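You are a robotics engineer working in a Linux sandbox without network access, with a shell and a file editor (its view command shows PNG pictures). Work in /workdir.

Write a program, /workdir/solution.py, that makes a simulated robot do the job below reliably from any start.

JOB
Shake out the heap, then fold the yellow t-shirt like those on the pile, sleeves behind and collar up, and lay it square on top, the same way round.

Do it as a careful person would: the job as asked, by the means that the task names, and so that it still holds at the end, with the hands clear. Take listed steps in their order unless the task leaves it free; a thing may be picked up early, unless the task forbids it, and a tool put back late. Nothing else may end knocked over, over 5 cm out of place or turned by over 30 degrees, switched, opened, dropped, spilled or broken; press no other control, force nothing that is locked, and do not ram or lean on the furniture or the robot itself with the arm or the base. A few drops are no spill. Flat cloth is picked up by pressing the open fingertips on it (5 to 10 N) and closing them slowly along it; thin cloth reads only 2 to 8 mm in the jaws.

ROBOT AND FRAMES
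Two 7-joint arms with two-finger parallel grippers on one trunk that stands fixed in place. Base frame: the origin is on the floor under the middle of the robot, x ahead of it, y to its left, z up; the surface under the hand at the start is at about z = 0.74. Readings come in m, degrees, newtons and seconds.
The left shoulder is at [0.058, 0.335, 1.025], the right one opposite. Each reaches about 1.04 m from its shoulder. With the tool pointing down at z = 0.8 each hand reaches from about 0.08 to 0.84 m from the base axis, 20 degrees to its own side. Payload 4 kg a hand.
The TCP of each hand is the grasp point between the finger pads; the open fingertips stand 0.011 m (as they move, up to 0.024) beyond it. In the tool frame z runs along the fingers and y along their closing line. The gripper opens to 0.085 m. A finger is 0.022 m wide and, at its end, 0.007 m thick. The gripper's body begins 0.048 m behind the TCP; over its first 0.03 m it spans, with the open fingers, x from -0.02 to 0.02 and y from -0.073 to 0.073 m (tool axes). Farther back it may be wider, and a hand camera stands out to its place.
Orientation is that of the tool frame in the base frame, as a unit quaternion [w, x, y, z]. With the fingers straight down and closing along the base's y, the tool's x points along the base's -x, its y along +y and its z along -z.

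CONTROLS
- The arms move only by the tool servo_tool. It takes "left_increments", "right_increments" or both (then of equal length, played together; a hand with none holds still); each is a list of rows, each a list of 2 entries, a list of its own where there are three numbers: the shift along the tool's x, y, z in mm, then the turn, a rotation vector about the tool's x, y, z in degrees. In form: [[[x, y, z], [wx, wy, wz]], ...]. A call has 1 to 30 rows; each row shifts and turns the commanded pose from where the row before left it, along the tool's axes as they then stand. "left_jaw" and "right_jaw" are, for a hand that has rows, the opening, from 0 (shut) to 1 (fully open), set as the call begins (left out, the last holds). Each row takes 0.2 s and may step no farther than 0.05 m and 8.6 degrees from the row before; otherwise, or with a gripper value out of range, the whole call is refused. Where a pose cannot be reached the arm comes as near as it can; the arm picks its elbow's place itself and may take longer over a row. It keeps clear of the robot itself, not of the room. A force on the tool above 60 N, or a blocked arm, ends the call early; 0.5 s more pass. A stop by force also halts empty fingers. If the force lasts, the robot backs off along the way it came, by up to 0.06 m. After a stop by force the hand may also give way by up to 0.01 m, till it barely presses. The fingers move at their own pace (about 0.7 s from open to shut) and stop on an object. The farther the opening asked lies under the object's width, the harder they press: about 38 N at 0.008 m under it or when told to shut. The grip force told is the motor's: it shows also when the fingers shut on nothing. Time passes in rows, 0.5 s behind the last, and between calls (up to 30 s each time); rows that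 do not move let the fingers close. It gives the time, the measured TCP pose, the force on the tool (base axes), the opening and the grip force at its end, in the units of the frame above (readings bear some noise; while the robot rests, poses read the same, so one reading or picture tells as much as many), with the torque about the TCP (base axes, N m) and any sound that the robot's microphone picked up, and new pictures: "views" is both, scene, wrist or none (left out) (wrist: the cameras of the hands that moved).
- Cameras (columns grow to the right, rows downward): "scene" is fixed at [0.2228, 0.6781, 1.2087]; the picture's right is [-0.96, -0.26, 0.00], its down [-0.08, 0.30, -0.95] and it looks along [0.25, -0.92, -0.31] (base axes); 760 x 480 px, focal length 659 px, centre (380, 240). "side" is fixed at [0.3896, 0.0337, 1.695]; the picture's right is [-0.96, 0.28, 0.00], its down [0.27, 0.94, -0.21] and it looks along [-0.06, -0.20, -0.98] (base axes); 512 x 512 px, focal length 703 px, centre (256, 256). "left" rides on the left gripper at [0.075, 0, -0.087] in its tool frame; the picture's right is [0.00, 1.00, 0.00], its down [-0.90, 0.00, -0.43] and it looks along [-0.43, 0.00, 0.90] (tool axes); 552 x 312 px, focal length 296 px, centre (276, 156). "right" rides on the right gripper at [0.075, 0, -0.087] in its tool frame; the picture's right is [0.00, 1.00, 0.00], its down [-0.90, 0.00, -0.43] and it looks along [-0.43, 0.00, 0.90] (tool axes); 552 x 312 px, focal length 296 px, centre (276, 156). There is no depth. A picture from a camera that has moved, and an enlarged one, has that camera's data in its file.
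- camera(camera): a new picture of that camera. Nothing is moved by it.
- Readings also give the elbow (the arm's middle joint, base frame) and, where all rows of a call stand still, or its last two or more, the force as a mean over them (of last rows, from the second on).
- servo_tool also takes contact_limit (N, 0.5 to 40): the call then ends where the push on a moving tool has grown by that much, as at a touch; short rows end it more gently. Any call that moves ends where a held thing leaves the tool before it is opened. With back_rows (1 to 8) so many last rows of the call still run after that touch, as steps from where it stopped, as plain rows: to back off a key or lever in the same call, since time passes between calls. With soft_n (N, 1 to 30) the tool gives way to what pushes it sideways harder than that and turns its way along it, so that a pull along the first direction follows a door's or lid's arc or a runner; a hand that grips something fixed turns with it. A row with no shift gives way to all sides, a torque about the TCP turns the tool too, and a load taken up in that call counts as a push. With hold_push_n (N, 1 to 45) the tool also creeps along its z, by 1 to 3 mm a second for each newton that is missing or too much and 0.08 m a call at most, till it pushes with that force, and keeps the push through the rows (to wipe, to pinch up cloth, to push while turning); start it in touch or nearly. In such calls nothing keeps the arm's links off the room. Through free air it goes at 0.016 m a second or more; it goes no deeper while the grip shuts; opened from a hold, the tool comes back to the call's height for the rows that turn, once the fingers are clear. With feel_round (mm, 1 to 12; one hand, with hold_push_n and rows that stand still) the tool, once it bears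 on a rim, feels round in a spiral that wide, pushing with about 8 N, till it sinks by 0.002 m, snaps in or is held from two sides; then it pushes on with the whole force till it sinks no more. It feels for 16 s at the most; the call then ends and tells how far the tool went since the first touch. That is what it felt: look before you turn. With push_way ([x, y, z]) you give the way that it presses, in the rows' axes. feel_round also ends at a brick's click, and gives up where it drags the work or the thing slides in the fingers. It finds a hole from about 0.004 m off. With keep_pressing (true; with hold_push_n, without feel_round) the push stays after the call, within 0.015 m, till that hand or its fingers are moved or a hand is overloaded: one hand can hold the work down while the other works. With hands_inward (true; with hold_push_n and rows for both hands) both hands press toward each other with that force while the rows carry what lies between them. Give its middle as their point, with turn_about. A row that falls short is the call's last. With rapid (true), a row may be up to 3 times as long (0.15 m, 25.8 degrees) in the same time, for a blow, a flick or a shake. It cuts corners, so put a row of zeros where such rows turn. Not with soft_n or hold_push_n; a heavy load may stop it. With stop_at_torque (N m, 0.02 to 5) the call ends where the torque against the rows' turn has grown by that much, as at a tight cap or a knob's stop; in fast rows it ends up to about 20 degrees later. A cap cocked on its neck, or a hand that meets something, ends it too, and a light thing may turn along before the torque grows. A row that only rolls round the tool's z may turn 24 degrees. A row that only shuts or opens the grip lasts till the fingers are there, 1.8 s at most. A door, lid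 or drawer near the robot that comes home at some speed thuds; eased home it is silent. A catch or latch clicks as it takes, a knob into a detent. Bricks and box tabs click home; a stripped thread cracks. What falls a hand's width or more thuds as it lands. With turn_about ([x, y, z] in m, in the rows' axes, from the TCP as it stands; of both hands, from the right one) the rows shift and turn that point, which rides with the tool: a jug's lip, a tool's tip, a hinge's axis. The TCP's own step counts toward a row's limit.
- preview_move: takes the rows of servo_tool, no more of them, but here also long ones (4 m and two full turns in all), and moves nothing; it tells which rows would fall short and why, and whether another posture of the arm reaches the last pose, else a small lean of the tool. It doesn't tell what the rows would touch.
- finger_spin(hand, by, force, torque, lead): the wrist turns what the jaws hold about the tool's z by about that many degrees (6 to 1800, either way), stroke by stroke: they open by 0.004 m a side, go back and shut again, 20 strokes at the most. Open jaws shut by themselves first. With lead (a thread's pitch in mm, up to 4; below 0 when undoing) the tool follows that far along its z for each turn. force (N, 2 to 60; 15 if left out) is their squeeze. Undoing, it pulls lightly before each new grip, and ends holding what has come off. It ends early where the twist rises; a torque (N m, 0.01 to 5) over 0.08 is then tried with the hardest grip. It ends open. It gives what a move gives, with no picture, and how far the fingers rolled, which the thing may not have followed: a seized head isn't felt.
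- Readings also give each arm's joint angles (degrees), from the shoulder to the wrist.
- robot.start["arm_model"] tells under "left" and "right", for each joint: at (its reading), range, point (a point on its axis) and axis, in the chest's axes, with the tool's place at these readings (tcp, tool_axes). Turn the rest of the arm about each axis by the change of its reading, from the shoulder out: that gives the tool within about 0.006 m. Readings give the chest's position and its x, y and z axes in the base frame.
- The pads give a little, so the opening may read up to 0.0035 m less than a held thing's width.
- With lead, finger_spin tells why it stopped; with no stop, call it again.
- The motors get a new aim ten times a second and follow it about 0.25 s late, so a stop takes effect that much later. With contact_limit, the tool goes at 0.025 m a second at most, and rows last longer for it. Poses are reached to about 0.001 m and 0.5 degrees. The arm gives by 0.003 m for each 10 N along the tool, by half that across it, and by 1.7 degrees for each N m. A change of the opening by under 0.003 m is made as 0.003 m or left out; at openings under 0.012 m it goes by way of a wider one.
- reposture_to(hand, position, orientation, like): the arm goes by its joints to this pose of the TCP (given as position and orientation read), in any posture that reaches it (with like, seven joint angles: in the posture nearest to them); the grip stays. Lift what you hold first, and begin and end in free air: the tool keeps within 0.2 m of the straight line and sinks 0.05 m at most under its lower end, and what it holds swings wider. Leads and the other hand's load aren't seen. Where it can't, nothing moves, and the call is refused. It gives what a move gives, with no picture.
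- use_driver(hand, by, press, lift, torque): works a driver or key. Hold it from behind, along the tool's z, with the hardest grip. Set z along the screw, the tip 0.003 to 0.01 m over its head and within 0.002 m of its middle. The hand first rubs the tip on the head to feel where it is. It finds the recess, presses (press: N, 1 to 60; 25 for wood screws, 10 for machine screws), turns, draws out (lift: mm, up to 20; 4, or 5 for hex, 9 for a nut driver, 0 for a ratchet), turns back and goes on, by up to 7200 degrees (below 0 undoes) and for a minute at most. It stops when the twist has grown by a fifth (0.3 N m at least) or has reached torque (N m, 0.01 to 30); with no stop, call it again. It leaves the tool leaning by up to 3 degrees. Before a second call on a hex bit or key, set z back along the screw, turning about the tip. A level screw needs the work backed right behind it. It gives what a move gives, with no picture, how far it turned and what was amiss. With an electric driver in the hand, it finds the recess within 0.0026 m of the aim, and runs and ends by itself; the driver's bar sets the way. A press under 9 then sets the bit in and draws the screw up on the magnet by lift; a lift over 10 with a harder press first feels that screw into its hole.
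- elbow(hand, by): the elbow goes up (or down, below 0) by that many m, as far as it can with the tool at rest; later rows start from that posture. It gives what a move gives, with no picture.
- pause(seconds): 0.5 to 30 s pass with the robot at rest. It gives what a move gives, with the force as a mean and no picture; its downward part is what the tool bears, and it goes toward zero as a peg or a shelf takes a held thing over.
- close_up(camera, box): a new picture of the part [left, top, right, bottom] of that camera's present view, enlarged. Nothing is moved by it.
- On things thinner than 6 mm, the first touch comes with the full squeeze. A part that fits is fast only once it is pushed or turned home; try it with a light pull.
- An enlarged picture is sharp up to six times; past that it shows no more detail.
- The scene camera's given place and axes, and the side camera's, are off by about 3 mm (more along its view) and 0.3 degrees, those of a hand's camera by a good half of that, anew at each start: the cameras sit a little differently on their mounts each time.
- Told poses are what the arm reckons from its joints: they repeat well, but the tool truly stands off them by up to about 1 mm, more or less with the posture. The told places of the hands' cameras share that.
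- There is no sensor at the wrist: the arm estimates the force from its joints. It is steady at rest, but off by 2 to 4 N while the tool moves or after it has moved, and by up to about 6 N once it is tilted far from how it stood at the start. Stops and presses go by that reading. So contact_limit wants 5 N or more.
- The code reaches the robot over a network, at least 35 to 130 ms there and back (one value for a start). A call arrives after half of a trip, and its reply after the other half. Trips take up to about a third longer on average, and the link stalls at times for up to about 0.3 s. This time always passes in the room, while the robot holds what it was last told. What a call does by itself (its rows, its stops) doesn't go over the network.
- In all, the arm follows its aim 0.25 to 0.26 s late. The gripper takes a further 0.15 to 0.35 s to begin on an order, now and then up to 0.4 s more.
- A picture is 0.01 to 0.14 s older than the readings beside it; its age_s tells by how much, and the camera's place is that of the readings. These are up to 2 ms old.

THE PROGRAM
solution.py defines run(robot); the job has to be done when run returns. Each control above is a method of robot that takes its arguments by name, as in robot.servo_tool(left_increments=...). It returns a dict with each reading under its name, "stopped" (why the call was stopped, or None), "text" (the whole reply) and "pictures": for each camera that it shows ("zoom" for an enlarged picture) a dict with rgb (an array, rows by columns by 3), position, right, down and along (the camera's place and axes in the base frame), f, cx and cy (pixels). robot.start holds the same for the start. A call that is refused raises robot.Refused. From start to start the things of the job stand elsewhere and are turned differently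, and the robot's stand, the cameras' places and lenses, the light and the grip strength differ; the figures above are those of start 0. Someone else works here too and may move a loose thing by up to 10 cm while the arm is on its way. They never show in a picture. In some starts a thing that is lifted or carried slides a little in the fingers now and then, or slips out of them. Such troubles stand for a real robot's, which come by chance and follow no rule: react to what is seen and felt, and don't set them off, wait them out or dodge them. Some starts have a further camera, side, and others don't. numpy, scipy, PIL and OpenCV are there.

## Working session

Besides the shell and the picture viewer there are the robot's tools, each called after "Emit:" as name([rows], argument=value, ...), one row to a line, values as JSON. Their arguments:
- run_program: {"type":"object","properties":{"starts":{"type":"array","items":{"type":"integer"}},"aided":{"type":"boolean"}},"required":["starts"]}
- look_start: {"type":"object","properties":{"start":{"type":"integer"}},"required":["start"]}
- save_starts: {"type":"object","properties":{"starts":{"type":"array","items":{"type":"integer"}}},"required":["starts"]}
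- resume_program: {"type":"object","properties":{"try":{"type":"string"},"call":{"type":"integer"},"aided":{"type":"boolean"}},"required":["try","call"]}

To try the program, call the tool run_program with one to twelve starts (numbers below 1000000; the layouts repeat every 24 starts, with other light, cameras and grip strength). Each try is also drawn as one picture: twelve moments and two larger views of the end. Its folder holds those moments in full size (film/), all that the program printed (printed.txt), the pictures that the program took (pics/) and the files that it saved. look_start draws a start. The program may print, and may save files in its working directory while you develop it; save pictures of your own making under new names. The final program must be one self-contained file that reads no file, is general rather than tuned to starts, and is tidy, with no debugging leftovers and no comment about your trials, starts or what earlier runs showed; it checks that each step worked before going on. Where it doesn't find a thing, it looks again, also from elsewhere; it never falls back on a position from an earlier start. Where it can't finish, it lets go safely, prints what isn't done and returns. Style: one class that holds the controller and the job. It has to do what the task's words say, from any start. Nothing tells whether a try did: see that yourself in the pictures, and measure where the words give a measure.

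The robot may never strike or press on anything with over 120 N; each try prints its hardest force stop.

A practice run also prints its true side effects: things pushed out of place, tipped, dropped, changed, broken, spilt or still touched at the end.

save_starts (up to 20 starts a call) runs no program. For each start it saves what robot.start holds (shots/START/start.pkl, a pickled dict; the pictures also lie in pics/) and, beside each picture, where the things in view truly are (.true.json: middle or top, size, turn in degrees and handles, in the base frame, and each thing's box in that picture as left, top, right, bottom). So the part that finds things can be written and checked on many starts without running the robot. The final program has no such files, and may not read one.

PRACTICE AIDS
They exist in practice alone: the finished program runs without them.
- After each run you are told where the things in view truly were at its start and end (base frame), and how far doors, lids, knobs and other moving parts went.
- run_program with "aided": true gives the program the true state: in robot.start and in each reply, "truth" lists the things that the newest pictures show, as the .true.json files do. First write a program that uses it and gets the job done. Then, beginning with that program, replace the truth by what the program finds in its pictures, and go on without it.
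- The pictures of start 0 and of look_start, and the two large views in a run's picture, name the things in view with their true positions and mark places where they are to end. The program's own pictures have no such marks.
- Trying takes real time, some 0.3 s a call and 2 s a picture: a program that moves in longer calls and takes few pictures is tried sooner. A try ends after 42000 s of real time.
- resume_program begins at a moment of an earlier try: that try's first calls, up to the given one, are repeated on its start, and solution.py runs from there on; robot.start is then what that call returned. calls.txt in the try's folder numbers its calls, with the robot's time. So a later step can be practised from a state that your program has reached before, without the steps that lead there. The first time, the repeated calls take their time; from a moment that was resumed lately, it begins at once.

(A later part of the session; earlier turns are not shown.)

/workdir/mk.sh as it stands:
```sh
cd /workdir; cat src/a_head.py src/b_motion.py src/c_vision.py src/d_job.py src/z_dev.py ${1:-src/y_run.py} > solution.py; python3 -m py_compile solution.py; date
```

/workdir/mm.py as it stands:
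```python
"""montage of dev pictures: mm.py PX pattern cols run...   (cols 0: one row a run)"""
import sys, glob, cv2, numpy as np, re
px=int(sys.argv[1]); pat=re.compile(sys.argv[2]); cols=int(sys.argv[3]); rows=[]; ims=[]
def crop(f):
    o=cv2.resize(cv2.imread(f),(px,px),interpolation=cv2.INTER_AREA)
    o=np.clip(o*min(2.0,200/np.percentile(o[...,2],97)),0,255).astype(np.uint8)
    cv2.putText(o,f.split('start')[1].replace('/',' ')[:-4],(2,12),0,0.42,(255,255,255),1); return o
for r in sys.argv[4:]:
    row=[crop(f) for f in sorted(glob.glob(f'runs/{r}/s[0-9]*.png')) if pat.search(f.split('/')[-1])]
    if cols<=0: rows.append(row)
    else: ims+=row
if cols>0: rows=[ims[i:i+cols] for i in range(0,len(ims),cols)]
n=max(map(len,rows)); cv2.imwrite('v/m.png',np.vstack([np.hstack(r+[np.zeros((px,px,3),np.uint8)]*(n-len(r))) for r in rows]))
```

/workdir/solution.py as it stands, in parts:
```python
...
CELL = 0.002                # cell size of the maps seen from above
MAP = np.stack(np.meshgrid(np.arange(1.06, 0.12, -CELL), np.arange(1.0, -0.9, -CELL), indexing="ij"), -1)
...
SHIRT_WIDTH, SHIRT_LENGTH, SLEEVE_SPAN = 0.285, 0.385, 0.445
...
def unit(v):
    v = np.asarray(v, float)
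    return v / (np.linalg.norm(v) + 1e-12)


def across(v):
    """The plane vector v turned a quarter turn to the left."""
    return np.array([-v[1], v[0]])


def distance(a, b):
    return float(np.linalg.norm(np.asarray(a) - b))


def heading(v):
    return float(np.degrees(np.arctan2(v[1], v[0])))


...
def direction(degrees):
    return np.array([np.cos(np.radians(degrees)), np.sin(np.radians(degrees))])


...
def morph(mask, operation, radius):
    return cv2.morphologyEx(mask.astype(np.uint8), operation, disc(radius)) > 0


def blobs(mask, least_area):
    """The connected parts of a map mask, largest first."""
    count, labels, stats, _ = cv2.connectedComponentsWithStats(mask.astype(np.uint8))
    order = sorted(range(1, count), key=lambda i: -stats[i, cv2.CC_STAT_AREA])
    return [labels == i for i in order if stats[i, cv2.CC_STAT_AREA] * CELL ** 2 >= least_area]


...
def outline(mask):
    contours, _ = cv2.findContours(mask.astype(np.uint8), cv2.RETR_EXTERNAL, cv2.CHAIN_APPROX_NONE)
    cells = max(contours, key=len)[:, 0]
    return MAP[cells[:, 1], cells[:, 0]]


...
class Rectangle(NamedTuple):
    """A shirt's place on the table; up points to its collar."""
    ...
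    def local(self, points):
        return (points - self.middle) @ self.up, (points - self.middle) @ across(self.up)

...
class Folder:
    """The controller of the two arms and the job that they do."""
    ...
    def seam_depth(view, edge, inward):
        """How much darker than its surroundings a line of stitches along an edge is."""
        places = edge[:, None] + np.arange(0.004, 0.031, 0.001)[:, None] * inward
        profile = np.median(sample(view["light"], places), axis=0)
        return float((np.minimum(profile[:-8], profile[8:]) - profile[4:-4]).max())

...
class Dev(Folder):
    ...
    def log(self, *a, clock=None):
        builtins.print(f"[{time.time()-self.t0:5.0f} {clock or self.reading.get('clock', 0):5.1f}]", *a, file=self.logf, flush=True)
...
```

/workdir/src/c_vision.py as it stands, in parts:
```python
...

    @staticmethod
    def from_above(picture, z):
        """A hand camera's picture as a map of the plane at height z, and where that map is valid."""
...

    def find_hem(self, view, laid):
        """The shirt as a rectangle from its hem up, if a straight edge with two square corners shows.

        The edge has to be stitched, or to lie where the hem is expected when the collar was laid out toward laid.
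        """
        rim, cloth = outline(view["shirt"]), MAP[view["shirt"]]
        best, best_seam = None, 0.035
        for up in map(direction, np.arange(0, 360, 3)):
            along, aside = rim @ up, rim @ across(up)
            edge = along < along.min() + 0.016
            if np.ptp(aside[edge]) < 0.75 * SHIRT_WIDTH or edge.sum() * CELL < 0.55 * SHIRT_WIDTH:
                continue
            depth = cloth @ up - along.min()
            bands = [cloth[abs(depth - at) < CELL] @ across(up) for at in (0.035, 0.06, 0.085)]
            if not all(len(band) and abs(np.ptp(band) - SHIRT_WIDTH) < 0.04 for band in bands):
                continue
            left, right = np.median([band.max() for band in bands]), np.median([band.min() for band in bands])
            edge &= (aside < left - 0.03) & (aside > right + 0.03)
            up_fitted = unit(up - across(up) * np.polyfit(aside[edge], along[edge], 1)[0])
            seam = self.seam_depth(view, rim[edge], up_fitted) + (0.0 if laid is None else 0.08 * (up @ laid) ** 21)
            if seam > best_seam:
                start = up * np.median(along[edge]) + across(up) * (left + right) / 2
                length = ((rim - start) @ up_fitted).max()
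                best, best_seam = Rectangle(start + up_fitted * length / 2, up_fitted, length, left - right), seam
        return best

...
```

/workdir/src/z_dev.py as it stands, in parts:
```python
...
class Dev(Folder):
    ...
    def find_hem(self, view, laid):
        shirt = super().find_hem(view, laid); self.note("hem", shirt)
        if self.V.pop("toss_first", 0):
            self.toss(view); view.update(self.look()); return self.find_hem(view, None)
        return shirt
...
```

```bash
cd /workdir && python3 - <<'E'
import cv2,glob,numpy as np
ims=[]
for f in sorted(glob.glob('runs/01[12]_*/s99_end.png')):
    i=cv2.imread(f); o=cv2.resize(i,(300,300*i.shape[0]//i.shape[1])); o=cv2.copyMakeBorder(o,0,max(0,300-o.shape[0]),0,0,0)[:300]
    o=np.clip(o*min(2.0,200/np.percentile(o[...,2],97)),0,255).astype(np.uint8); cv2.putText(o,f[5:-12],(2,12),0,.45,(255,255,255),1); ims.append(o); print(f,i.shape)
cv2.imwrite('v/m.png',np.hstack(ims[-6:]))
E
```

```text
runs/011_start13/s99_end.png (300, 300, 3)
runs/011_start4/s99_end.png (300, 300, 3)
runs/011_start6/s99_end.png (300, 300, 3)
runs/012_start13/s99_end.png (300, 300, 3)
runs/012_start16/s99_end.png (300, 300, 3)
runs/012_start18/s99_end.png (300, 300, 3)
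runs/012_start2/s99_end.png (300, 300, 3)
runs/012_start21/s99_end.png (300, 300, 3)
runs/012_start3/s99_end.png (300, 300, 3)
runs/012_start6/s99_end.png (300, 300, 3)
```

View /workdir/v/m.png

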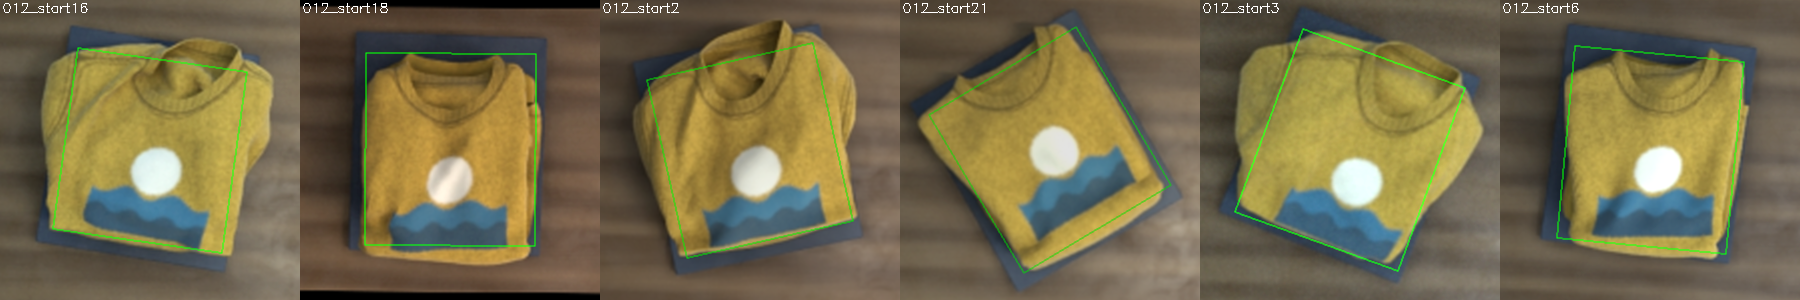

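```bash
cd /workdir && python3 mm.py 200 's0[1-9].png|s1[0-8].png' 9 013_start{9,7,10,15}; grep -hE "NOTE hem" runs/013_start9/log.txt | cut -c24-80 | tr '\n' '|'; echo; for s in 7 10 15; do grep -hE "NOTE hem|NOPLAN" runs/013_start$s/log.txt | cut -c19-80 | tr '\n' '|'; echo; done
```

```text
None|None|R([0.426 0.008] 173.3 L0.268 W0.290)|R([0.41  0.031] -163.8 L0.290 W0.294)|R([0.519 0.047] -141.2 L0.392 W0.313)|R([0.517 0.049] -142.4 L0.391 W0.314)|R([0.457 0.088] 171.2 L0.315 W0.312)|R([0.506 0.06 ] -145.6 L0.396 W0.304)|None|R([0.4   0.053] -164.8 L0.283 W0.295)|R([0.505 0.067] -146.3 L0.405 W0.294)|None|None|None|None|None|R([0.454 0.086] 164.7 L0.376 W0.282)|R([0.52  0.046] -141.1 L0.383 W0.282)|
 hem None| hem R([0.589 0.175] -85.9 L0.235 W0.298)| hem None| hem R([0.505 0.2  ] 164.6 L0.308 W0.295)| hem R([0.629 0.181] -141.9 L0.398 W0.310)|AN the arms have no room {'l': ([0.69, 0.4], [0.77, 0.35]), 'r|AN the arms have no room {'l': ([0.69, 0.4], [0.52, -0.02]), '| hem R([0.508 0.184] 169.5 L0.283 W0.302)|AN the arms have no room {'l': ([0.66, 0.3], [0.77, 0.35]), 'r|AN the arms have no room {'l': ([0.66, 0.3], [0.52, -0.02]), '| hem R([0.559 0.191] 179.2 L0.279 W0.282)| hem R([0.605 0.19 ] -143.7 L0.390 W0.284)|
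 hem None| hem R([0.431 0.164] -174.7 L0.267 W0.284)| hem R([0.512 0.165] -140.3 L0.386 W0.279)| hem R([0.512 0.165] -141.2 L0.385 W0.283)| hem R([0.457 0.157] 179.7 L0.294 W0.288)| hem R([0.516 0.16 ] -141.7 L0.387 W0.281)|
 hem None| hem R([0.409 0.198] -172.6 L0.262 W0.288)| hem R([0.515 0.175] -143.4 L0.382 W0.283)| hem R([0.515 0.173] -141.7 L0.386 W0.279)| hem R([0.422 0.198] 178.8 L0.360 W0.292)| hem R([0.5   0.181] -145.6 L0.385 W0.285)|
```

View /workdir/v/m.png

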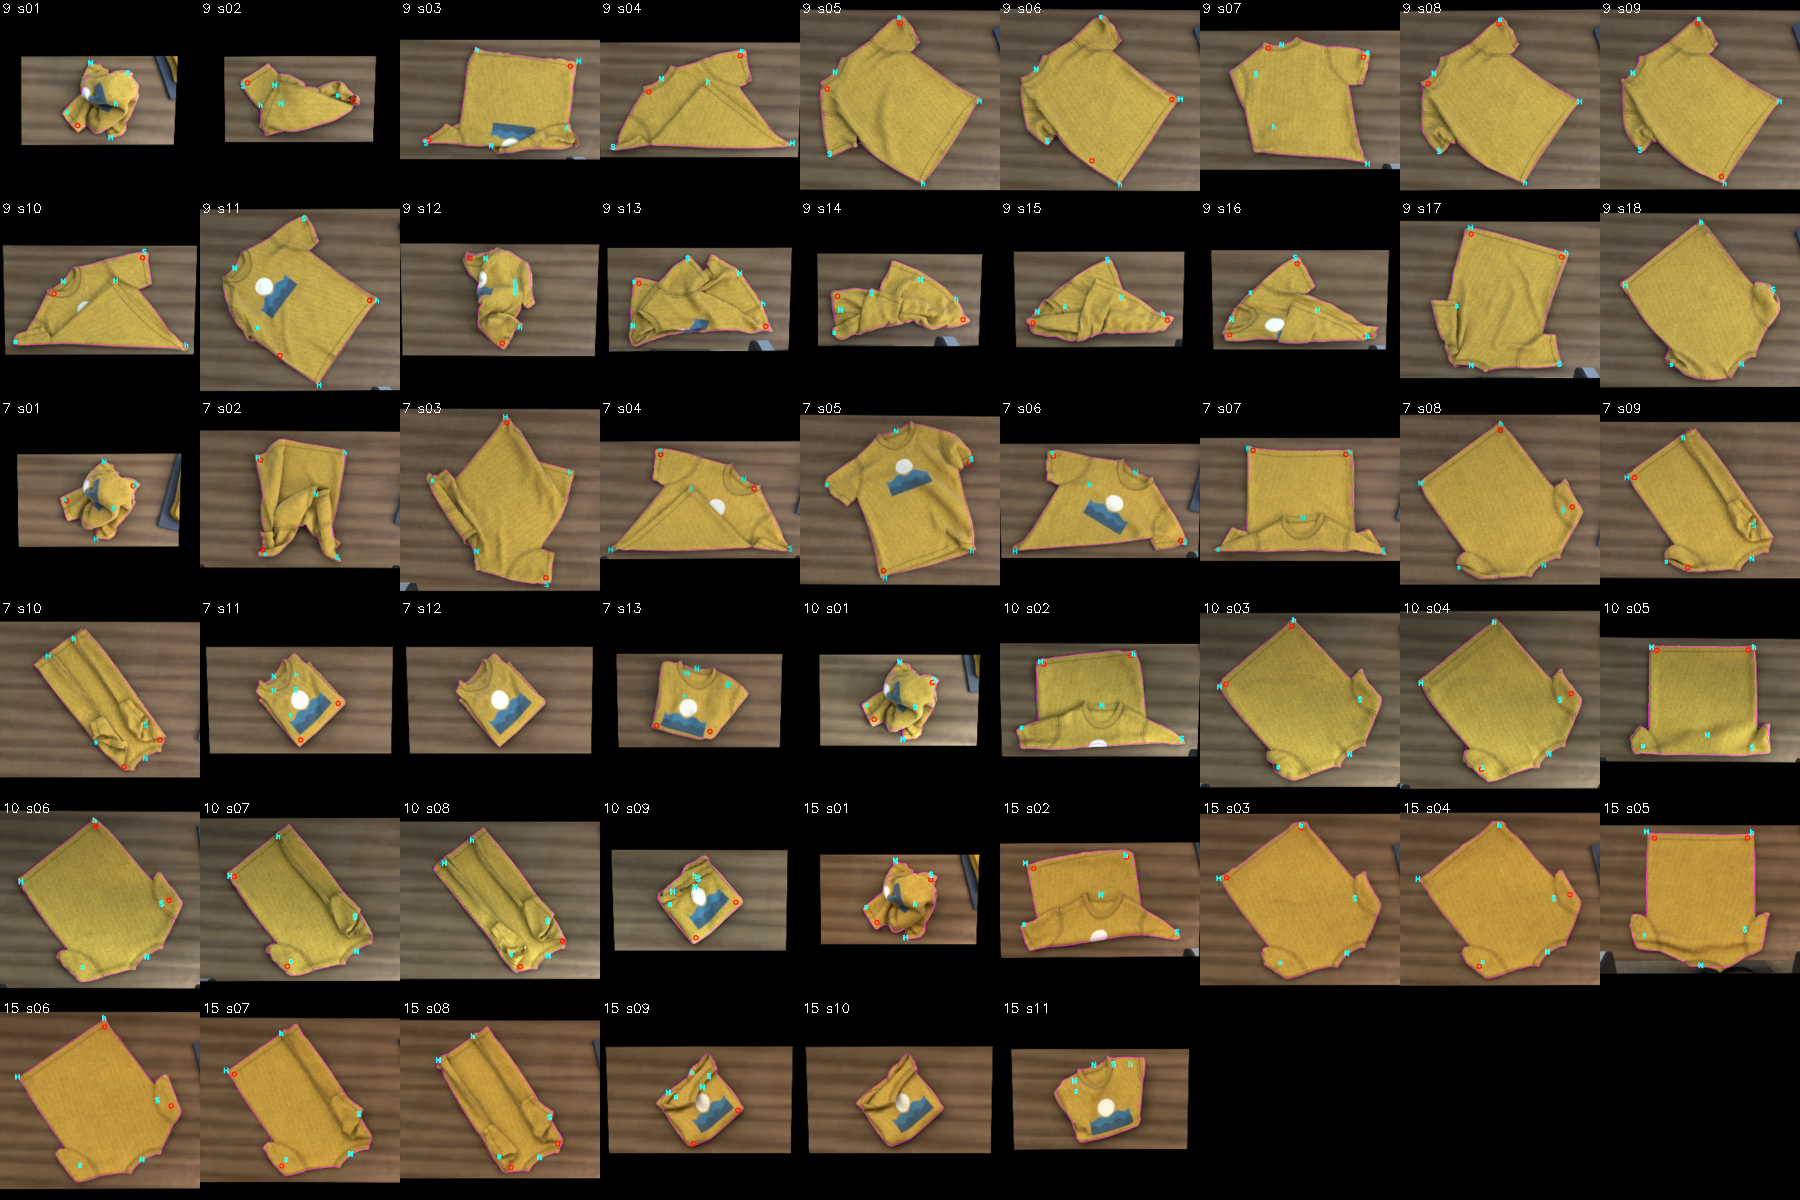

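```bash
cd /workdir && cat > strip.py <<'E'
"""upright crops of dev pictures: strip.py cols run:k:heading ..."""
import sys,cv2,numpy as np
cols=int(sys.argv[1]); ims=[]
for a in sys.argv[2:]:
    r,k,h=a.split(':'); i=cv2.imread(f'runs/{r}/s{int(k):02d}.png')
    m=((i[...,0]>200)&(i[...,1]<60)&(i[...,2]>200)); ys,xs=np.nonzero(m); c=(float(xs.mean()),float(ys.mean()))
    M=cv2.getRotationMatrix2D(c,-float(h),1.3); M[:,2]+=np.array([190,280])-c
    o=cv2.warpAffine(i,M,(380,560),flags=cv2.INTER_CUBIC); o=np.clip(o*min(2.0,215/np.percentile(o[...,2],97)),0,255).astype(np.uint8)
    cv2.putText(o,a,(2,12),0,.45,(255,255,255),1); ims.append(o)
ims+=[ims[0]*0]*(-len(ims)%cols)
cv2.imwrite('v/m.png',np.vstack([np.hstack(ims[i:i+cols]) for i in range(0,len(ims),cols)]))
E
python3 strip.py 5 013_start0:6:-132 013_start1:6:-133 013_start11:5:-137 013_start17:5:-136 013_start22:5:-142; grep -hE "NOPLAN" runs/013_start9/log.txt | cut -c14-150 | head -12
```

```text
 NOPLAN the arms have no room {'l': ([0.57, 0.11], [0.67, 0.22]), 'r': ([0.53, -0.14], [0.42, 0.26])}
 NOPLAN the arms have no room {'l': ([0.57, 0.11], [0.42, -0.16]), 'r': ([0.53, -0.14], [0.67, -0.12])}
 NOPLAN a hand cannot get from the cloth to its goal {'l': ([0.57, 0.26], [0.67, 0.22]), 'r': ([0.73, 0.06], [0.42, 0.26])}
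 NOPLAN the arms have no room {'l': ([0.57, 0.26], [0.42, -0.16]), 'r': ([0.73, 0.06], [0.67, -0.12])}/workdir/strip.py:6: RuntimeWarning: Mean of empty slice.
  m=((i[...,0]>200)&(i[...,1]<60)&(i[...,2]>200)); ys,xs=np.nonzero(m); c=(float(xs.mean()),float(ys.mean()))
numpy/_core/_methods.py:144: RuntimeWarning: invalid value encountered in scalar divide
  ret = ret.dtype.type(ret / rcount)
/workdir/strip.py:8: RuntimeWarning: divide by zero encountered in scalar divide
  o=cv2.warpAffine(i,M,(380,560),flags=cv2.INTER_CUBIC); o=np.clip(o*min(2.0,215/np.percentile(o[...,2],97)),0,255).astype(np.uint8)
```

View /workdir/v/m.png

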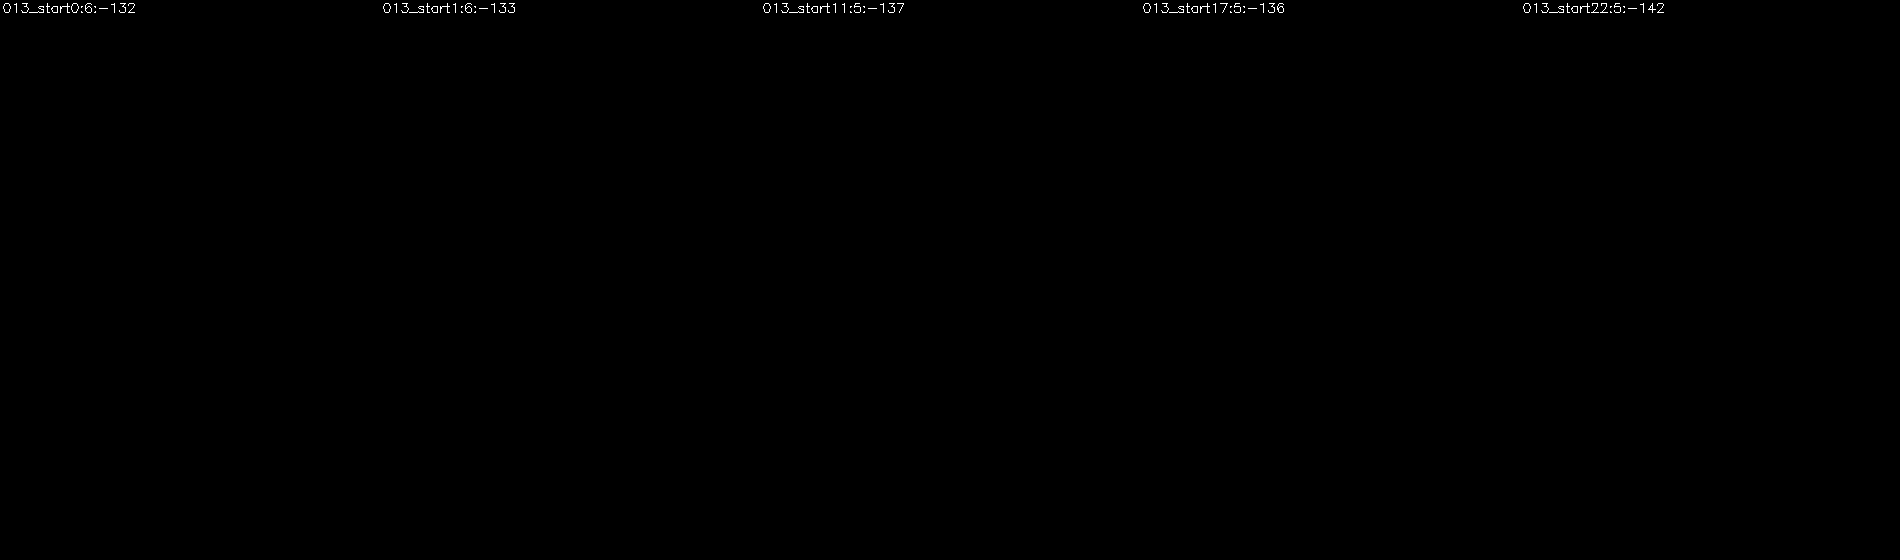

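```bash
cd /workdir && sed -i 's/m=((i\[...,0\]>200)&(i\[...,1\]<60)&(i\[...,2\]>200));/m=np.log(i[...,1]+2.)-np.log(i[...,0]+2.)>.6;/' strip.py && python3 strip.py 5 013_start0:6:-132 013_start1:6:-133 013_start11:5:-137 013_start17:5:-136 013_start22:5:-142
```

```text
(no output)
```

View /workdir/v/m.png

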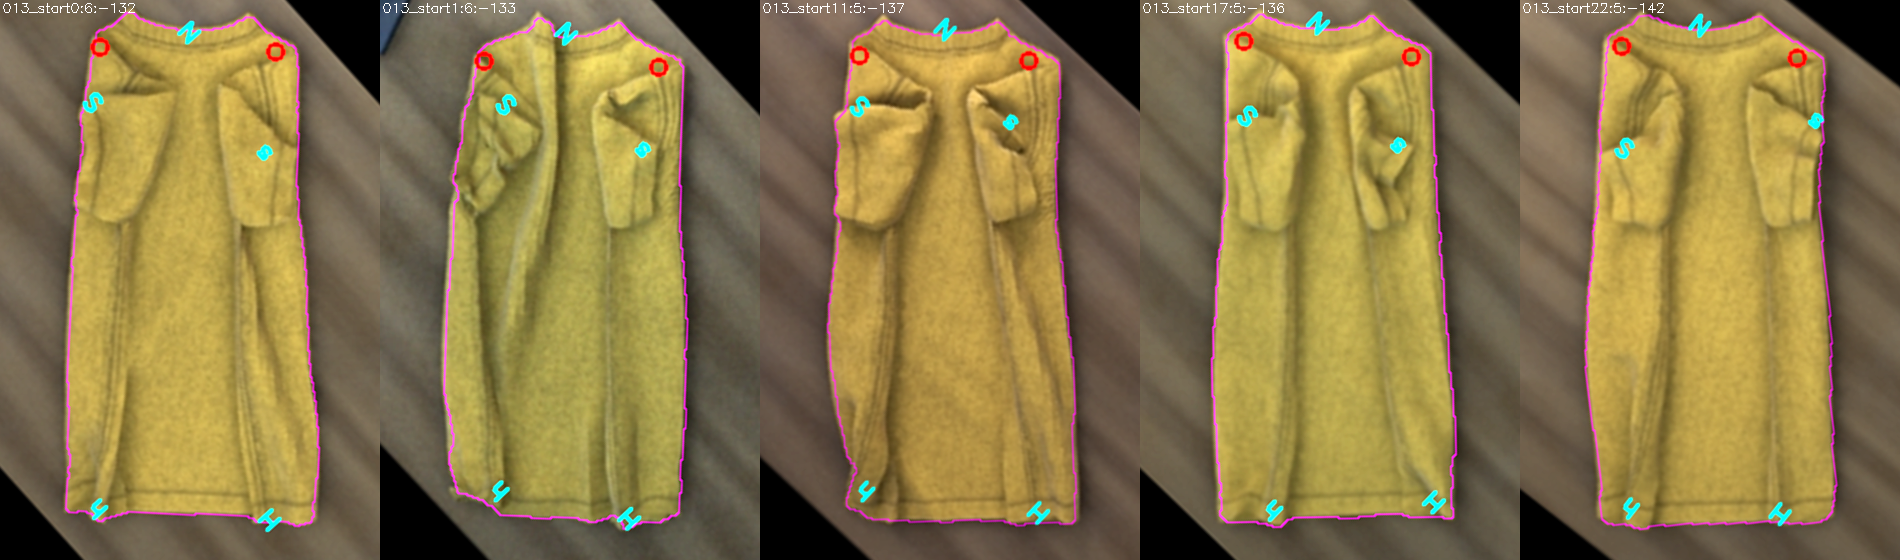

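```bash
cd /workdir && cat > ds.py <<'E'
"""views rebuilt from dev pictures, with truth"""
import glob, re, cv2, numpy as np, os
from scipy import ndimage
import solution as S
def load(f):
    i=cv2.resize(cv2.imread(f),(270,270),interpolation=cv2.INTER_AREA)[...,::-1]
    img=np.zeros(S.MAP.shape[:2]+(3,),np.uint8); img[120:390,340:610]=i
    lg=np.log(cv2.GaussianBlur(img.astype(np.float32),(0,0),.6)+2); y=lg[...,1]-lg[...,2]
    cloth=y>.6; wood=(y>.08)&~S.morph(cloth,cv2.MORPH_DILATE,.02)
    wy=np.median(y[wood]); yel=(y-wy>.5*(np.median(y[cloth])-wy))
    blue=S.morph((lg[...,0]-lg[...,1]<-.2)&(y<0),cv2.MORPH_OPEN,.006)
    m=S.blobs(ndimage.binary_fill_holes(S.morph(yel|(blue&S.morph(yel,cv2.MORPH_CLOSE,.07)),cv2.MORPH_CLOSE,.012)),0)[0]
    m=S.morph(m,cv2.MORPH_DILATE,.002)
    return dict(shirt=m,light=lg[...,1],blue=blue&m,image=img)
def items(pattern):
    for r in sorted(glob.glob(pattern)):
        L=open(r+'/log.txt').read().splitlines(); k=None
        for l in L:
            m=re.search(r'TRUTH (\d+) (.*)',l)
            if m: k,t=int(m[1]),eval(m[2])
            if 'NOTE hem' in l and k:
                f=f'{r}/s{k:02d}.png'; z=f[:-4]+'.npz'
                if os.path.exists(z):
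                    d=np.load(z); v={n:d[n] for n in d}; v['light']=v['light'].astype(np.float32)
                else: v=load(f)
                c=np.array(t['own_corners'])[:,:2]; n=np.array(t['neck'][:2]); up=S.unit(S.across(c[0]-c[1])); up*=np.sign(up@(n-c[0]))
                yield f[5:-4],v,up,S.distance(c[0],c[1]),l.split('hem')[1]
E
cat > t12.py <<'E'
import ds, numpy as np, solution as S, sys
from solution import *
F=S.Folder.__new__(S.Folder)
for name,v,tu,hl,old in ds.items('runs/013_*'):
    rim,cloth=outline(v['shirt']),MAP[v['shirt']]; out=[]
    for a in range(0,360,3):
        up=direction(a); along,aside=rim@up,rim@across(up); edge=along<along.min()+.016
        if np.ptp(aside[edge])<.75*.285 or edge.sum()*CELL<.55*.285: continue
        depth=cloth@up-along.min(); bands=[cloth[abs(depth-at)<CELL]@across(up) for at in (.035,.06,.085,.11)]
        if not all(len(b) for b in bands) or not all(abs(np.ptp(b)-.285)<.04 for b in bands[:3]): continue
        l,r=np.array([b.max() for b in bands]),np.array([b.min() for b in bands])
        e=(aside<np.median(l)-.03)&(aside>np.median(r)+.03)&(along<along.min()+.05)
        res=along[e]-np.polyval(np.polyfit(aside[e],along[e],2),aside[e])
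        uf=unit(up-across(up)*np.polyfit(aside[e&edge],along[e&edge],1)[0])
        out.append((up@tu>.95 and hl>.25,a,(l-r),np.ptp((l+r)/2),abs(res).max(),F.seam_depth(v,rim[e&edge],uf)))
    groups={}
    for o in out: groups.setdefault((o[0],round(o[1]/45)%8 if not o[0] else 0),[]).append(o)
    for (t,_),g in groups.items():
        o=min(g,key=lambda o:np.ptp(o[2][:3])+o[4])
        print(name[4:].replace('start',''),'T' if t else 'FALSE',o[1],(o[2]*1000).round().astype(int),f'dr {o[3]*1000:.0f} res {o[4]*1000:.0f} seam {o[5]:.3f}')
E
python3 t12.py 2>&1 | sort -k2,2 -s
```

```text
0/s03 FALSE 228 [268 271 273 278] dr 2 res 3 seam 0.073
1/s01 FALSE 348 [309 301 282 125] dr 43 res 22 seam 0.025
10/s05 FALSE 99 [288 290 294 294] dr 9 res 16 seam 0.011
10/s05 FALSE 258 [289 291 293 295] dr 13 res 15 seam 0.005
15/s05 FALSE 258 [313 319 319 325] dr 8 res 17 seam 0.015
15/s05 FALSE 339 [280 303 309 324] dr 35 res 9 seam 0.078
7/s02 FALSE 273 [278 294 274 232] dr 49 res 16 seam 0.068
7/s03 FALSE 297 [299 320 321 348] dr 40 res 15 seam -0.007
7/s04 FALSE 165 [293 303 324 313] dr 51 res 11 seam 0.005
7/s05 FALSE 18 [267 270 269 263] dr 10 res 2 seam 0.073
7/s05 FALSE 219 [287 306 319 306] dr 50 res 10 seam -0.003
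7/s06 FALSE 171 [286 300 308 314] dr 52 res 12 seam 0.005
7/s07 FALSE 108 [288 282 280 283] dr 28 res 20 seam -0.004
9/s05 FALSE 216 [289 310 318 302] dr 46 res 9 seam -0.003
9/s06 FALSE 216 [295 312 319 299] dr 40 res 10 seam -0.004
9/s07 FALSE 171 [286 309 322 312] dr 54 res 15 seam 0.006
9/s07 FALSE 288 [248 271 288 314] dr 1 res 3 seam -0.002
9/s07 FALSE 357 [289 289 288 291] dr 19 res 2 seam 0.002
9/s08 FALSE 216 [282 303 315 300] dr 48 res 12 seam -0.002
9/s10 FALSE 195 [257 293 313 301] dr 62 res 12 seam 0.012
9/s10 FALSE 234 [263 272 282 294] dr 77 res 9 seam 0.017
9/s11 FALSE 213 [277 291 295 269] dr 33 res 11 seam 0.005
9/s15 FALSE 213 [275 275 247 221] dr 22 res 6 seam -0.002
9/s16 FALSE 219 [270 286 255 189] dr 12 res 3 seam 0.005
9/s17 FALSE 0 [300 300 302 280] dr 34 res 10 seam 0.019
0/s02 T 189 [281 282 283 282] dr 5 res 4 seam 0.061
1/s02 T 174 [284 286 284 286] dr 5 res 3 seam 0.010
1/s03 T 228 [278 282 285 285] dr 2 res 2 seam 0.049
10/s02 T 186 [275 280 282 286] dr 2 res 3 seam 0.082
10/s03 T 222 [273 276 281 282] dr 2 res 2 seam 0.086
10/s04 T 219 [276 282 281 281] dr 2 res 2 seam 0.075
10/s05 T 183 [282 282 284 287] dr 4 res 2 seam 0.115
10/s06 T 219 [272 279 283 286] dr 2 res 2 seam 0.087
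11/s02 T 183 [274 276 282 286] dr 3 res 2 seam 0.094
11/s03 T 219 [276 284 285 287] dr 5 res 1 seam 0.086
14/s02 T 180 [274 280 282 286] dr 1 res 2 seam 0.092
14/s03 T 162 [272 278 280 285] dr 2 res 3 seam 0.093
15/s02 T 189 [283 282 282 282] dr 1 res 3 seam 0.027
15/s03 T 219 [278 279 283 287] dr 3 res 4 seam 0.006
15/s04 T 219 [272 276 283 286] dr 2 res 3 seam 0.049
15/s05 T 177 [282 287 286 287] dr 4 res 1 seam 0.069
15/s06 T 216 [278 282 286 287] dr 1 res 2 seam 0.068
17/s02 T 168 [285 285 284 285] dr 4 res 3 seam 0.070
17/s03 T 225 [276 283 284 286] dr 5 res 1 seam 0.068
19/s02 T 186 [288 286 286 286] dr 3 res 1 seam 0.082
19/s03 T 225 [283 286 286 288] dr 4 res 1 seam 0.072
22/s02 T 174 [282 282 284 284] dr 2 res 1 seam 0.084
22/s03 T 219 [277 282 286 289] dr 2 res 2 seam 0.080
5/s02 T 180 [280 282 284 288] dr 2 res 2 seam 0.089
5/s03 T 144 [278 279 281 284] dr 2 res 1 seam 0.075
7/s07 T 180 [280 280 282 282] dr 2 res 1 seam 0.067
7/s08 T 216 [279 282 285 288] dr 2 res 1 seam 0.089
9/s03 T 177 [286 288 289 287] dr 4 res 3 seam 0.003
9/s05 T 57 [276 276 276 278] dr 4 res 1 seam 0.057
9/s06 T 57 [277 276 278 278] dr 1 res 1 seam 0.085
9/s07 T 354 [296 294 292 296] dr 24 res 2 seam 0.002
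9/s08 T 54 [270 272 275 278] dr 10 res 2 seam 0.063
9/s09 T 57 [272 274 276 276] dr 6 res 1 seam 0.055
9/s11 T 54 [276 275 275 275] dr 3 res 1 seam 0.073
9/s17 T 162 [280 276 275 272] dr 1 res 2 seam 0.089
9/s18 T 216 [275 278 278 282] dr 1 res 1 seam 0.074
```

```bash
cd /workdir && python3 - <<'E'
p='src/c_vision.py'; s=open(p).read()
old=s[s.index("    def find_hem(self"):s.index("    @staticmethod\n    def seam_depth")]
new='''    def find_hem(self, view):
        """The shirt as a rectangle from its hem up, if a straight edge between two square corners shows; of several, the stitched one."""
        rim, cloth = outline(view["shirt"]), MAP[view["shirt"]]
        best, best_seam = None, -np.inf
        for up in map(direction, np.arange(0, 360, 3)):
            depth, aside = rim @ up - (rim @ up).min(), rim @ across(up)
            bands = [cloth[abs(cloth @ up - (rim @ up).min() - at) < CELL] @ across(up) for at in (0.04, 0.06, 0.08, 0.1)]
            if not all(len(band) and abs(np.ptp(band) - SHIRT_WIDTH) < 0.025 for band in bands):
                continue
            lefts, rights = np.array([(band.max(), band.min()) for band in bands]).T
            left, right = np.median(lefts), np.median(rights)
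            edge = (aside < left - 0.03) & (aside > right + 0.03) & (depth < 0.1)
            if max(np.ptp(lefts), np.ptp(rights)) > 0.015 or edge.sum() * CELL < 0.55 * SHIRT_WIDTH or depth[edge].max() > 0.03:
                continue
            if abs(depth[edge] - np.polyval(np.polyfit(aside[edge], depth[edge], 2), aside[edge])).max() > 0.007:
                continue
            up = unit(up - across(up) * np.polyfit(aside[edge], depth[edge], 1)[0])
            seam = self.seam_depth(view, rim[edge], up)
            if seam > best_seam:
                band = cloth[abs(cloth @ up - np.median(rim[edge] @ up) - 0.06) < 0.02] @ across(up)
                start = up * np.median(rim[edge] @ up) + across(up) * band.mean()
                length = ((rim - start) @ up).max()
                best, best_seam = Rectangle(start + up * length / 2, up, length, left - right), seam
        return best

'''
open(p,'w').write(s.replace(old,new))
E
sed -i 's/def find_hem(self, view, laid):/def find_hem(self, view):/; s/super().find_hem(view, laid)/super().find_hem(view)/; s/self.find_hem(view, None)/self.find_hem(view)/' src/z_dev.py; sh mk.sh
cat > t13.py <<'E'
import ds, numpy as np, solution as S, sys, time
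from solution import *
F=S.Folder.__new__(S.Folder)
for name,v,tu,hl,old in ds.items(sys.argv[1]):
    t=time.time(); r=F.find_hem(v); o=name[4:].replace('start','')
    if not r: print(o,'None',end=' | '); continue
    along,aside=r.local(outline(v['shirt'])); bt=r.length/2-along
    fl=aside[(along>.025-r.length/2)&(bt>.2)]; neck,sh=aside[bt<.014],aside[abs(bt-.06)<.004]
    print(f"{o} err {heading(r.up)-heading(tu):.0f} L{r.length:.3f} W{r.width:.3f}", f"fl {abs(abs(fl)-r.width/2).max()*1e3:.0f} neck {(neck.min()+neck.max())*1e3:.0f} {np.ptp(neck)*1e3:.0f} sh {sh.max()*1e3:.0f} {sh.min()*1e3:.0f}" if r.length>.36 else '', end=' | ')
print(time.time()-t)
E
python3 t13.py 'runs/013_*' | fold -w 4000
```

```text
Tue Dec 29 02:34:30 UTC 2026
0/s01 None | 0/s02 err 3 L0.283 W0.282  | 0/s03 err 3 L0.381 W0.272 fl 6 neck 29 132 sh 174 -158 | 1/s01 None | 1/s02 err 2 L0.251 W0.285  | 1/s03 err 2 L0.379 W0.283 fl 8 neck 37 132 sh 140 -158 | 10/s01 None | 10/s02 err 0 L0.263 W0.281  | 10/s03 err -2 L0.381 W0.277 fl 8 neck 41 132 sh 173 -148 | 10/s04 err -1 L0.382 W0.282 fl 7 neck 32 131 sh 169 -157 | 10/s05 err 360 L0.290 W0.287  | 10/s06 err -1 L0.383 W0.278 fl 7 neck 21 142 sh 173 -166 | 11/s01 None | 11/s02 err 3 L0.260 W0.280  | 11/s03 err 3 L0.381 W0.285 fl 12 neck 37 123 sh 166 -158 | 14/s01 None | 14/s02 err 0 L0.246 W0.280  | 14/s03 err 1 L0.383 W0.280 fl 10 neck 19 128 sh 160 -153 | 15/s01 None | 15/s02 err 3 L0.260 W0.281  | 15/s03 err 4 L0.374 W0.281 fl 8 neck 48 136 sh 163 -157 | 15/s04 err 4 L0.377 W0.276 fl 10 neck 48 131 sh 168 -155 | 15/s05 err -1 L0.375 W0.288 fl 4 neck 110 42 sh 155 -143 | 15/s06 err 0 L0.381 W0.285 fl 5 neck 28 133 sh 168 -168 | 17/s01 None | 17/s02 err -0 L0.269 W0.286  | 17/s03 err -0 L0.384 W0.280 fl 7 neck 18 132 sh 160 -159 | 19/s01 None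 | 19/s02 err -0 L0.292 W0.287  | 19/s03 err 1 L0.383 W0.286 fl 4 neck 8 133 sh 168 -155 | 22/s01 None | 22/s02 err 1 L0.282 W0.282  | 22/s03 err 1 L0.385 W0.283 fl 7 neck 13 130 sh 168 -159 | 5/s01 None | 5/s02 err 1 L0.272 W0.284  | 5/s03 err 0 L0.389 W0.280 fl 6 neck 13 130 sh 160 -158 | 7/s01 None | 7/s02 None | 7/s03 None | 7/s04 None | 7/s05 err -2 L0.381 W0.265 fl 10 neck -26 116 sh 145 -149 | 7/s06 None | 7/s07 err 1 L0.274 W0.284  | 7/s08 err -0 L0.387 W0.283 fl 5 neck 23 122 sh 170 -127 | 9/s01 None | 9/s02 None | 9/s03 err 0 L0.264 W0.286  | 9/s04 None | 9/s05 err 1 L0.382 W0.275 fl 7 neck 43 110 sh 142 -180 | 9/s06 err 1 L0.380 W0.278 fl 8 neck 93 46 sh 128 -161 | 9/s07 None | 9/s08 err -0 L0.374 W0.269 fl 9 neck 29 111 sh 147 -167 | 9/s09 err -0 L0.376 W0.276 fl 7 neck 25 110 sh 138 -171 | 9/s10 None | 9/s11 err -0 L0.369 W0.275 fl 5 neck 4 126 sh 106 -186 | 9/s12 None | 9/s13 None | 9/s14 None | 9/s15 None | 9/s16 None | 9/s17 err -1 L0.370 W0.275 fl 7 neck -67 116 sh 175 -124 | 9/s18 err -1 L0.379 W0.279 fl 6 neck -44 124 sh 154 -139 | 0.07977628707885742
```

```bash
cd /workdir && cat > t14.py <<'E'
import re,glob,sys,numpy as np, solution as S
def R(s):
    v=[float(x) for x in re.findall(r'-?\d+\.\d*',s)]; return S.Rectangle(np.array(v[:2]),S.direction(v[2]),v[3],v[4])
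for r in sorted(glob.glob(sys.argv[1])):
    o=[]; place=None
    for l in open(r+'/log.txt'):
        m=re.search(r'TRUTH (\d+) (.*)',l)
        if m: t=eval(m[2])
        if place is None and l.count('R([')==2: place=R(l.split('R(')[2])
        for key in ('NOTE flat','NOTE side','NOTE packet R'):
            if key in l:
                f=R(l.split('R(')[2 if 'strip' in l and sum('side' in x for x in o) else 1]); loc=lambda p:'%d,%d'%tuple(np.array(f.local(np.array(p[:2])))*1000)
                o.append(f"{key[5:9]} {S.heading(f.up):.0f} N {loc(t['neck'])} c {loc(t['centre'])}"+(f" H {loc(t['own_corners'][0])} h {loc(t['own_corners'][1])}" if 'side' not in key else ''))
    print(r[9:],f'{S.heading(place.up):.0f}',' | '.join(o[:4]))
E
python3 t14.py 'runs/013_*'
```

```text
start0 -135 flat -134 N 177,9 c 2,2 H -195,-134 h -184,107 | side -133 N 178,4 c 4,-17 | side -132 N 178,-2 c 4,-3 | pack 51 N 53,-8 c -1,5 H 83,50 h 74,-61
start1 -135 flat -134 N 181,7 c 7,-5 H -189,-145 h -181,131 | side -134 N 179,7 c 8,-21 | side -134 N 180,4 c 9,-3 | pack 45 N 62,28 c -7,14 H 80,56 h 63,-39
start10 -140 flat -142 N 186,14 c 9,7 H -183,-126 h -189,134 | side -142 N 187,13 c 10,-15 | side -142 N 186,11 c 11,0 | pack 42 N 28,-16 c -6,0 H 58,35 h 51,-36
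start11 -140 flat -138 N 182,15 c 8,1 H -187,-140 h -174,110 | side -139 N 184,12 c 10,-15 | side -135 N 184,-2 c 10,-3 | pack 46 N 35,-14 c -7,3 H 72,40 h 49,-72
start14 165 flat 166 N 180,2 c 5,-3 H -192,-136 h -186,127 | side 166 N 180,3 c 4,-22 | side 168 N 179,-1 c 5,-1 | pack -3 N 73,-21 c -17,-7 H 48,11 h 16,-119
start15 -145 flat -146 N 176,12 c 0,5 H -196,-139 h -195,146 | side -146 N 179,12 c 2,-13 | side -146 N 178,9 c 4,0 | pack 37 N 29,-37 c 1,-4 H 73,45 h 75,-39
start17 -135 flat -137 N 185,6 c 9,1 H -183,-136 h -183,143 | side -138 N 185,6 c 10,-20 | side -136 N 185,6 c 9,-1 | pack 46 N 79,-1 c -14,5 H 53,70 h 54,-36
start19 -140 flat -138 N 179,0 c 3,0 H -197,-141 h -190,142 | side -140 N 179,1 c 4,-21 | side -140 N 181,0 c 5,1 | pack 36 N 84,5 c -8,2 H 25,104 h 56,-14
start22 -140 flat -142 N 186,10 c 10,8 H -188,-132 h -186,143 | side -143 N 186,6 c 9,-15 | side -142 N 187,7 c 11,-1 | pack 41 N 82,-8 c -15,2 H 59,52 h 56,-48
start5 145 flat 144 N 184,4 c 7,0 H -192,-134 h -190,140 | side 144 N 185,2 c 8,-17 | side 142 N 184,1 c 8,-1 | pack -36 N 54,8 c -11,6 H 69,73 h 69,-42
start7 -145 flat -144 N 185,4 c 9,0 H -189,-133 h -189,138 | side -145 N 185,4 c 9,-19 | side -143 N 186,-1 c 8,-2 | pack 45 N 85,2 c -19,0 H 57,30 h 45,-44
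start9 -140 
```

```bash
cd /workdir && python3 mm.py 230 's0[3-9].png' 0 013_start{14,19}; grep -hE "PINCH|PRINT" runs/013_start14/log.txt | cut -c14-130 | sed -n 3,9p; grep -hE -B3 "PRINT" runs/013_start19/log.txt | cut -c1-330
```

```text
 PINCH {'l': ([0.52, 0.221], 0, 0)}
 PINCH {'l': ([0.785, 0.194], 0, 6)}
 PINCH {'l': ([0.592, 0.52], 0, 0)}
 PINCH {'l': ([0.84, 0.439], 0, 15)}
 PINCH {'r': ([0.473, 0.322], 0, 15), 'l': ([0.51, 0.446], 0, 0)}
 PINCH {'l': ([0.682, 0.419], 0, 0), 'r': ([0.675, 0.269], -20, 30)}
 PRINT The shirt does not lie square on the pile; taking it off again.
[ 2540 121.4] NOTE side R([0.627 0.161] -140.1 L0.387 W0.287) strip R([0.607 0.192] -145.4 L0.393 W0.242) call 50
[ 2540 121.4] PINCH {'r': ([0.444, 0.218], 0, 0), 'l': ([0.677, 0.375], 0, 0)}
[ 2551 127.5] #51 servo_tool rows=6 {'rapid': True} | l 0.6571 0.3612 0.9329 F -1.5 -0.1 -1.2 w 25.6 | r 0.4389 0.1759 0.9164 F -0.6 0.6 -0.5 w 26.4 ODD {'stopped': 'stopped in row 6 (left hand): the arm was blocked (arm near ', 'left hand out of reach, approached as far as the arm can': 'row 6 (row 6: the arm would meet the oth
[ 2551 127.5] PRINT Looking at the side anew: a hand does not get to the cloth
```

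View /workdir/v/m.png

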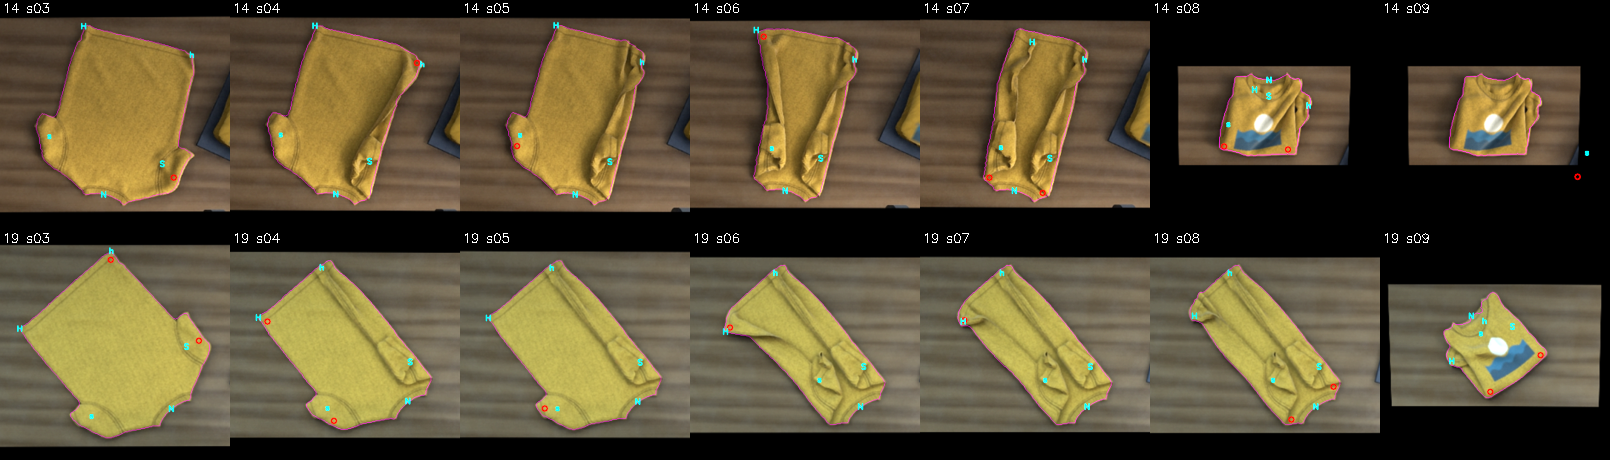

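```bash
cd /workdir && head -c 300 runs/013_start19/calls.txt; echo; grep -n -E "^ *(50|51|52)\b" runs/013_start19/calls.txt | cut -c1-900; grep -h "ODD" runs/013_start*/log.txt | sed 's/.*ODD//' | cut -c1-100 | sed 's/[0-9.]\+/N/g' | sort | uniq -c | sort -rn | head; for s in 0 1 5 7 10 11 14 15 17 19 22; do grep -h -m1 "R(\[" runs/013_start$s/log.txt | cut -c19-; done
```

```text
1 8.1 s reposture_to
2 16.4 s reposture_to
3 17.2 s servo_tool
4 19.2 s servo_tool
5 20.1 s servo_tool
6 21.2 s servo_tool
7 22.0 s servo_tool
8 25.6 s servo_tool
9 26.4 s servo_tool
10 26.7 s close_up
11 30.4 s servo_tool
12 32.8 s servo_tool
13 34.0 s servo_tool
14 39.9 s servo_tool
15 41.9 s serv
50:50 121.7 s close_up
51:51 127.5 s servo_tool
52:52 130.3 s servo_tool
     54  {'stops so far': 'N'}
      9  {'stopped': 'stopped in row N (left hand): the force on the tool changed'}
      4  {'stopped': 'stopped in row N (left hand): the force on the tool changed '}
      3  {'stopped': 'stopped in row N (right hand): the force on the tool changed'}
      3  {'stopped': 'stopped in row N (right hand): the force on the tool change'}
      1  {'stopped': 'stopped in row N (left hand): the arm was blocked (arm near ', 'left hand out of reach
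 0.214 0.786 -0.53 0.532 R([ 0.442 -0.272] -24.4 L0.184 W0.174) 0.786 0.12 R([0.469 0.1  ] -135.0 L0.385 W0.285)
 0.214 0.788 -0.534 0.53 R([ 0.411 -0.266] 21.0 L0.188 W0.175) 0.783 0.124 R([0.469 0.084] -135.0 L0.385 W0.285)
 0.362 0.936 -0.782 0.286 R([ 0.626 -0.517] 11.6 L0.188 W0.174) 0.788 0.0 R([ 0.597 -0.04 ] 145.0 L0.385 W0.285)
 0.36 0.936 -0.478 0.582 R([ 0.593 -0.196] -15.2 L0.185 W0.173) 0.789 0.186 R([0.595 0.186] -145.0 L0.385 W0.285)
 0.264 0.838 -0.482 0.582 R([ 0.633 -0.228] 9.8 L0.185 W0.173) 0.788 0.148 R([0.509 0.148] -140.0 L0.385 W0.285)
 0.214 0.788 -0.536 0.534 R([ 0.59  -0.277] -33.7 L0.186 W0.174) 0.786 0.122 R([0.459 0.082] -140.0 L0.385 W0.285)
 0.41 0.964 -0.238 0.824 R([0.66  0.025] -24.4 L0.184 W0.173) 0.786 0.417 R([0.645 0.357] 165.0 L0.385 W0.285)
 0.26 0.836 -0.482 0.576 R([ 0.587 -0.194] 13.6 L0.189 W0.174) 0.787 0.188 R([0.495 0.168] -145.0 L0.385 W0.285)
 0.214 0.79 -0.486 0.58 R([ 0.497 -0.181] -9.9 L0.189 W0.176) 0.782 0.197 R([0.469 0.197] -135.0 L0.385 W0.285)
 0.36 0.934 -0.484 0.582 R([ 0.639 -0.221] -13.6 L0.186 W0.174) 0.785 0.16 R([0.605 0.16 ] -140.0 L0.385 W0.285)
 0.314 0.886 -0.538 0.534 R([ 0.663 -0.293] -3.4 L0.181 W0.169) 0.801 0.071 R([0.559 0.091] -140.0 L0.385 W0.285)
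```

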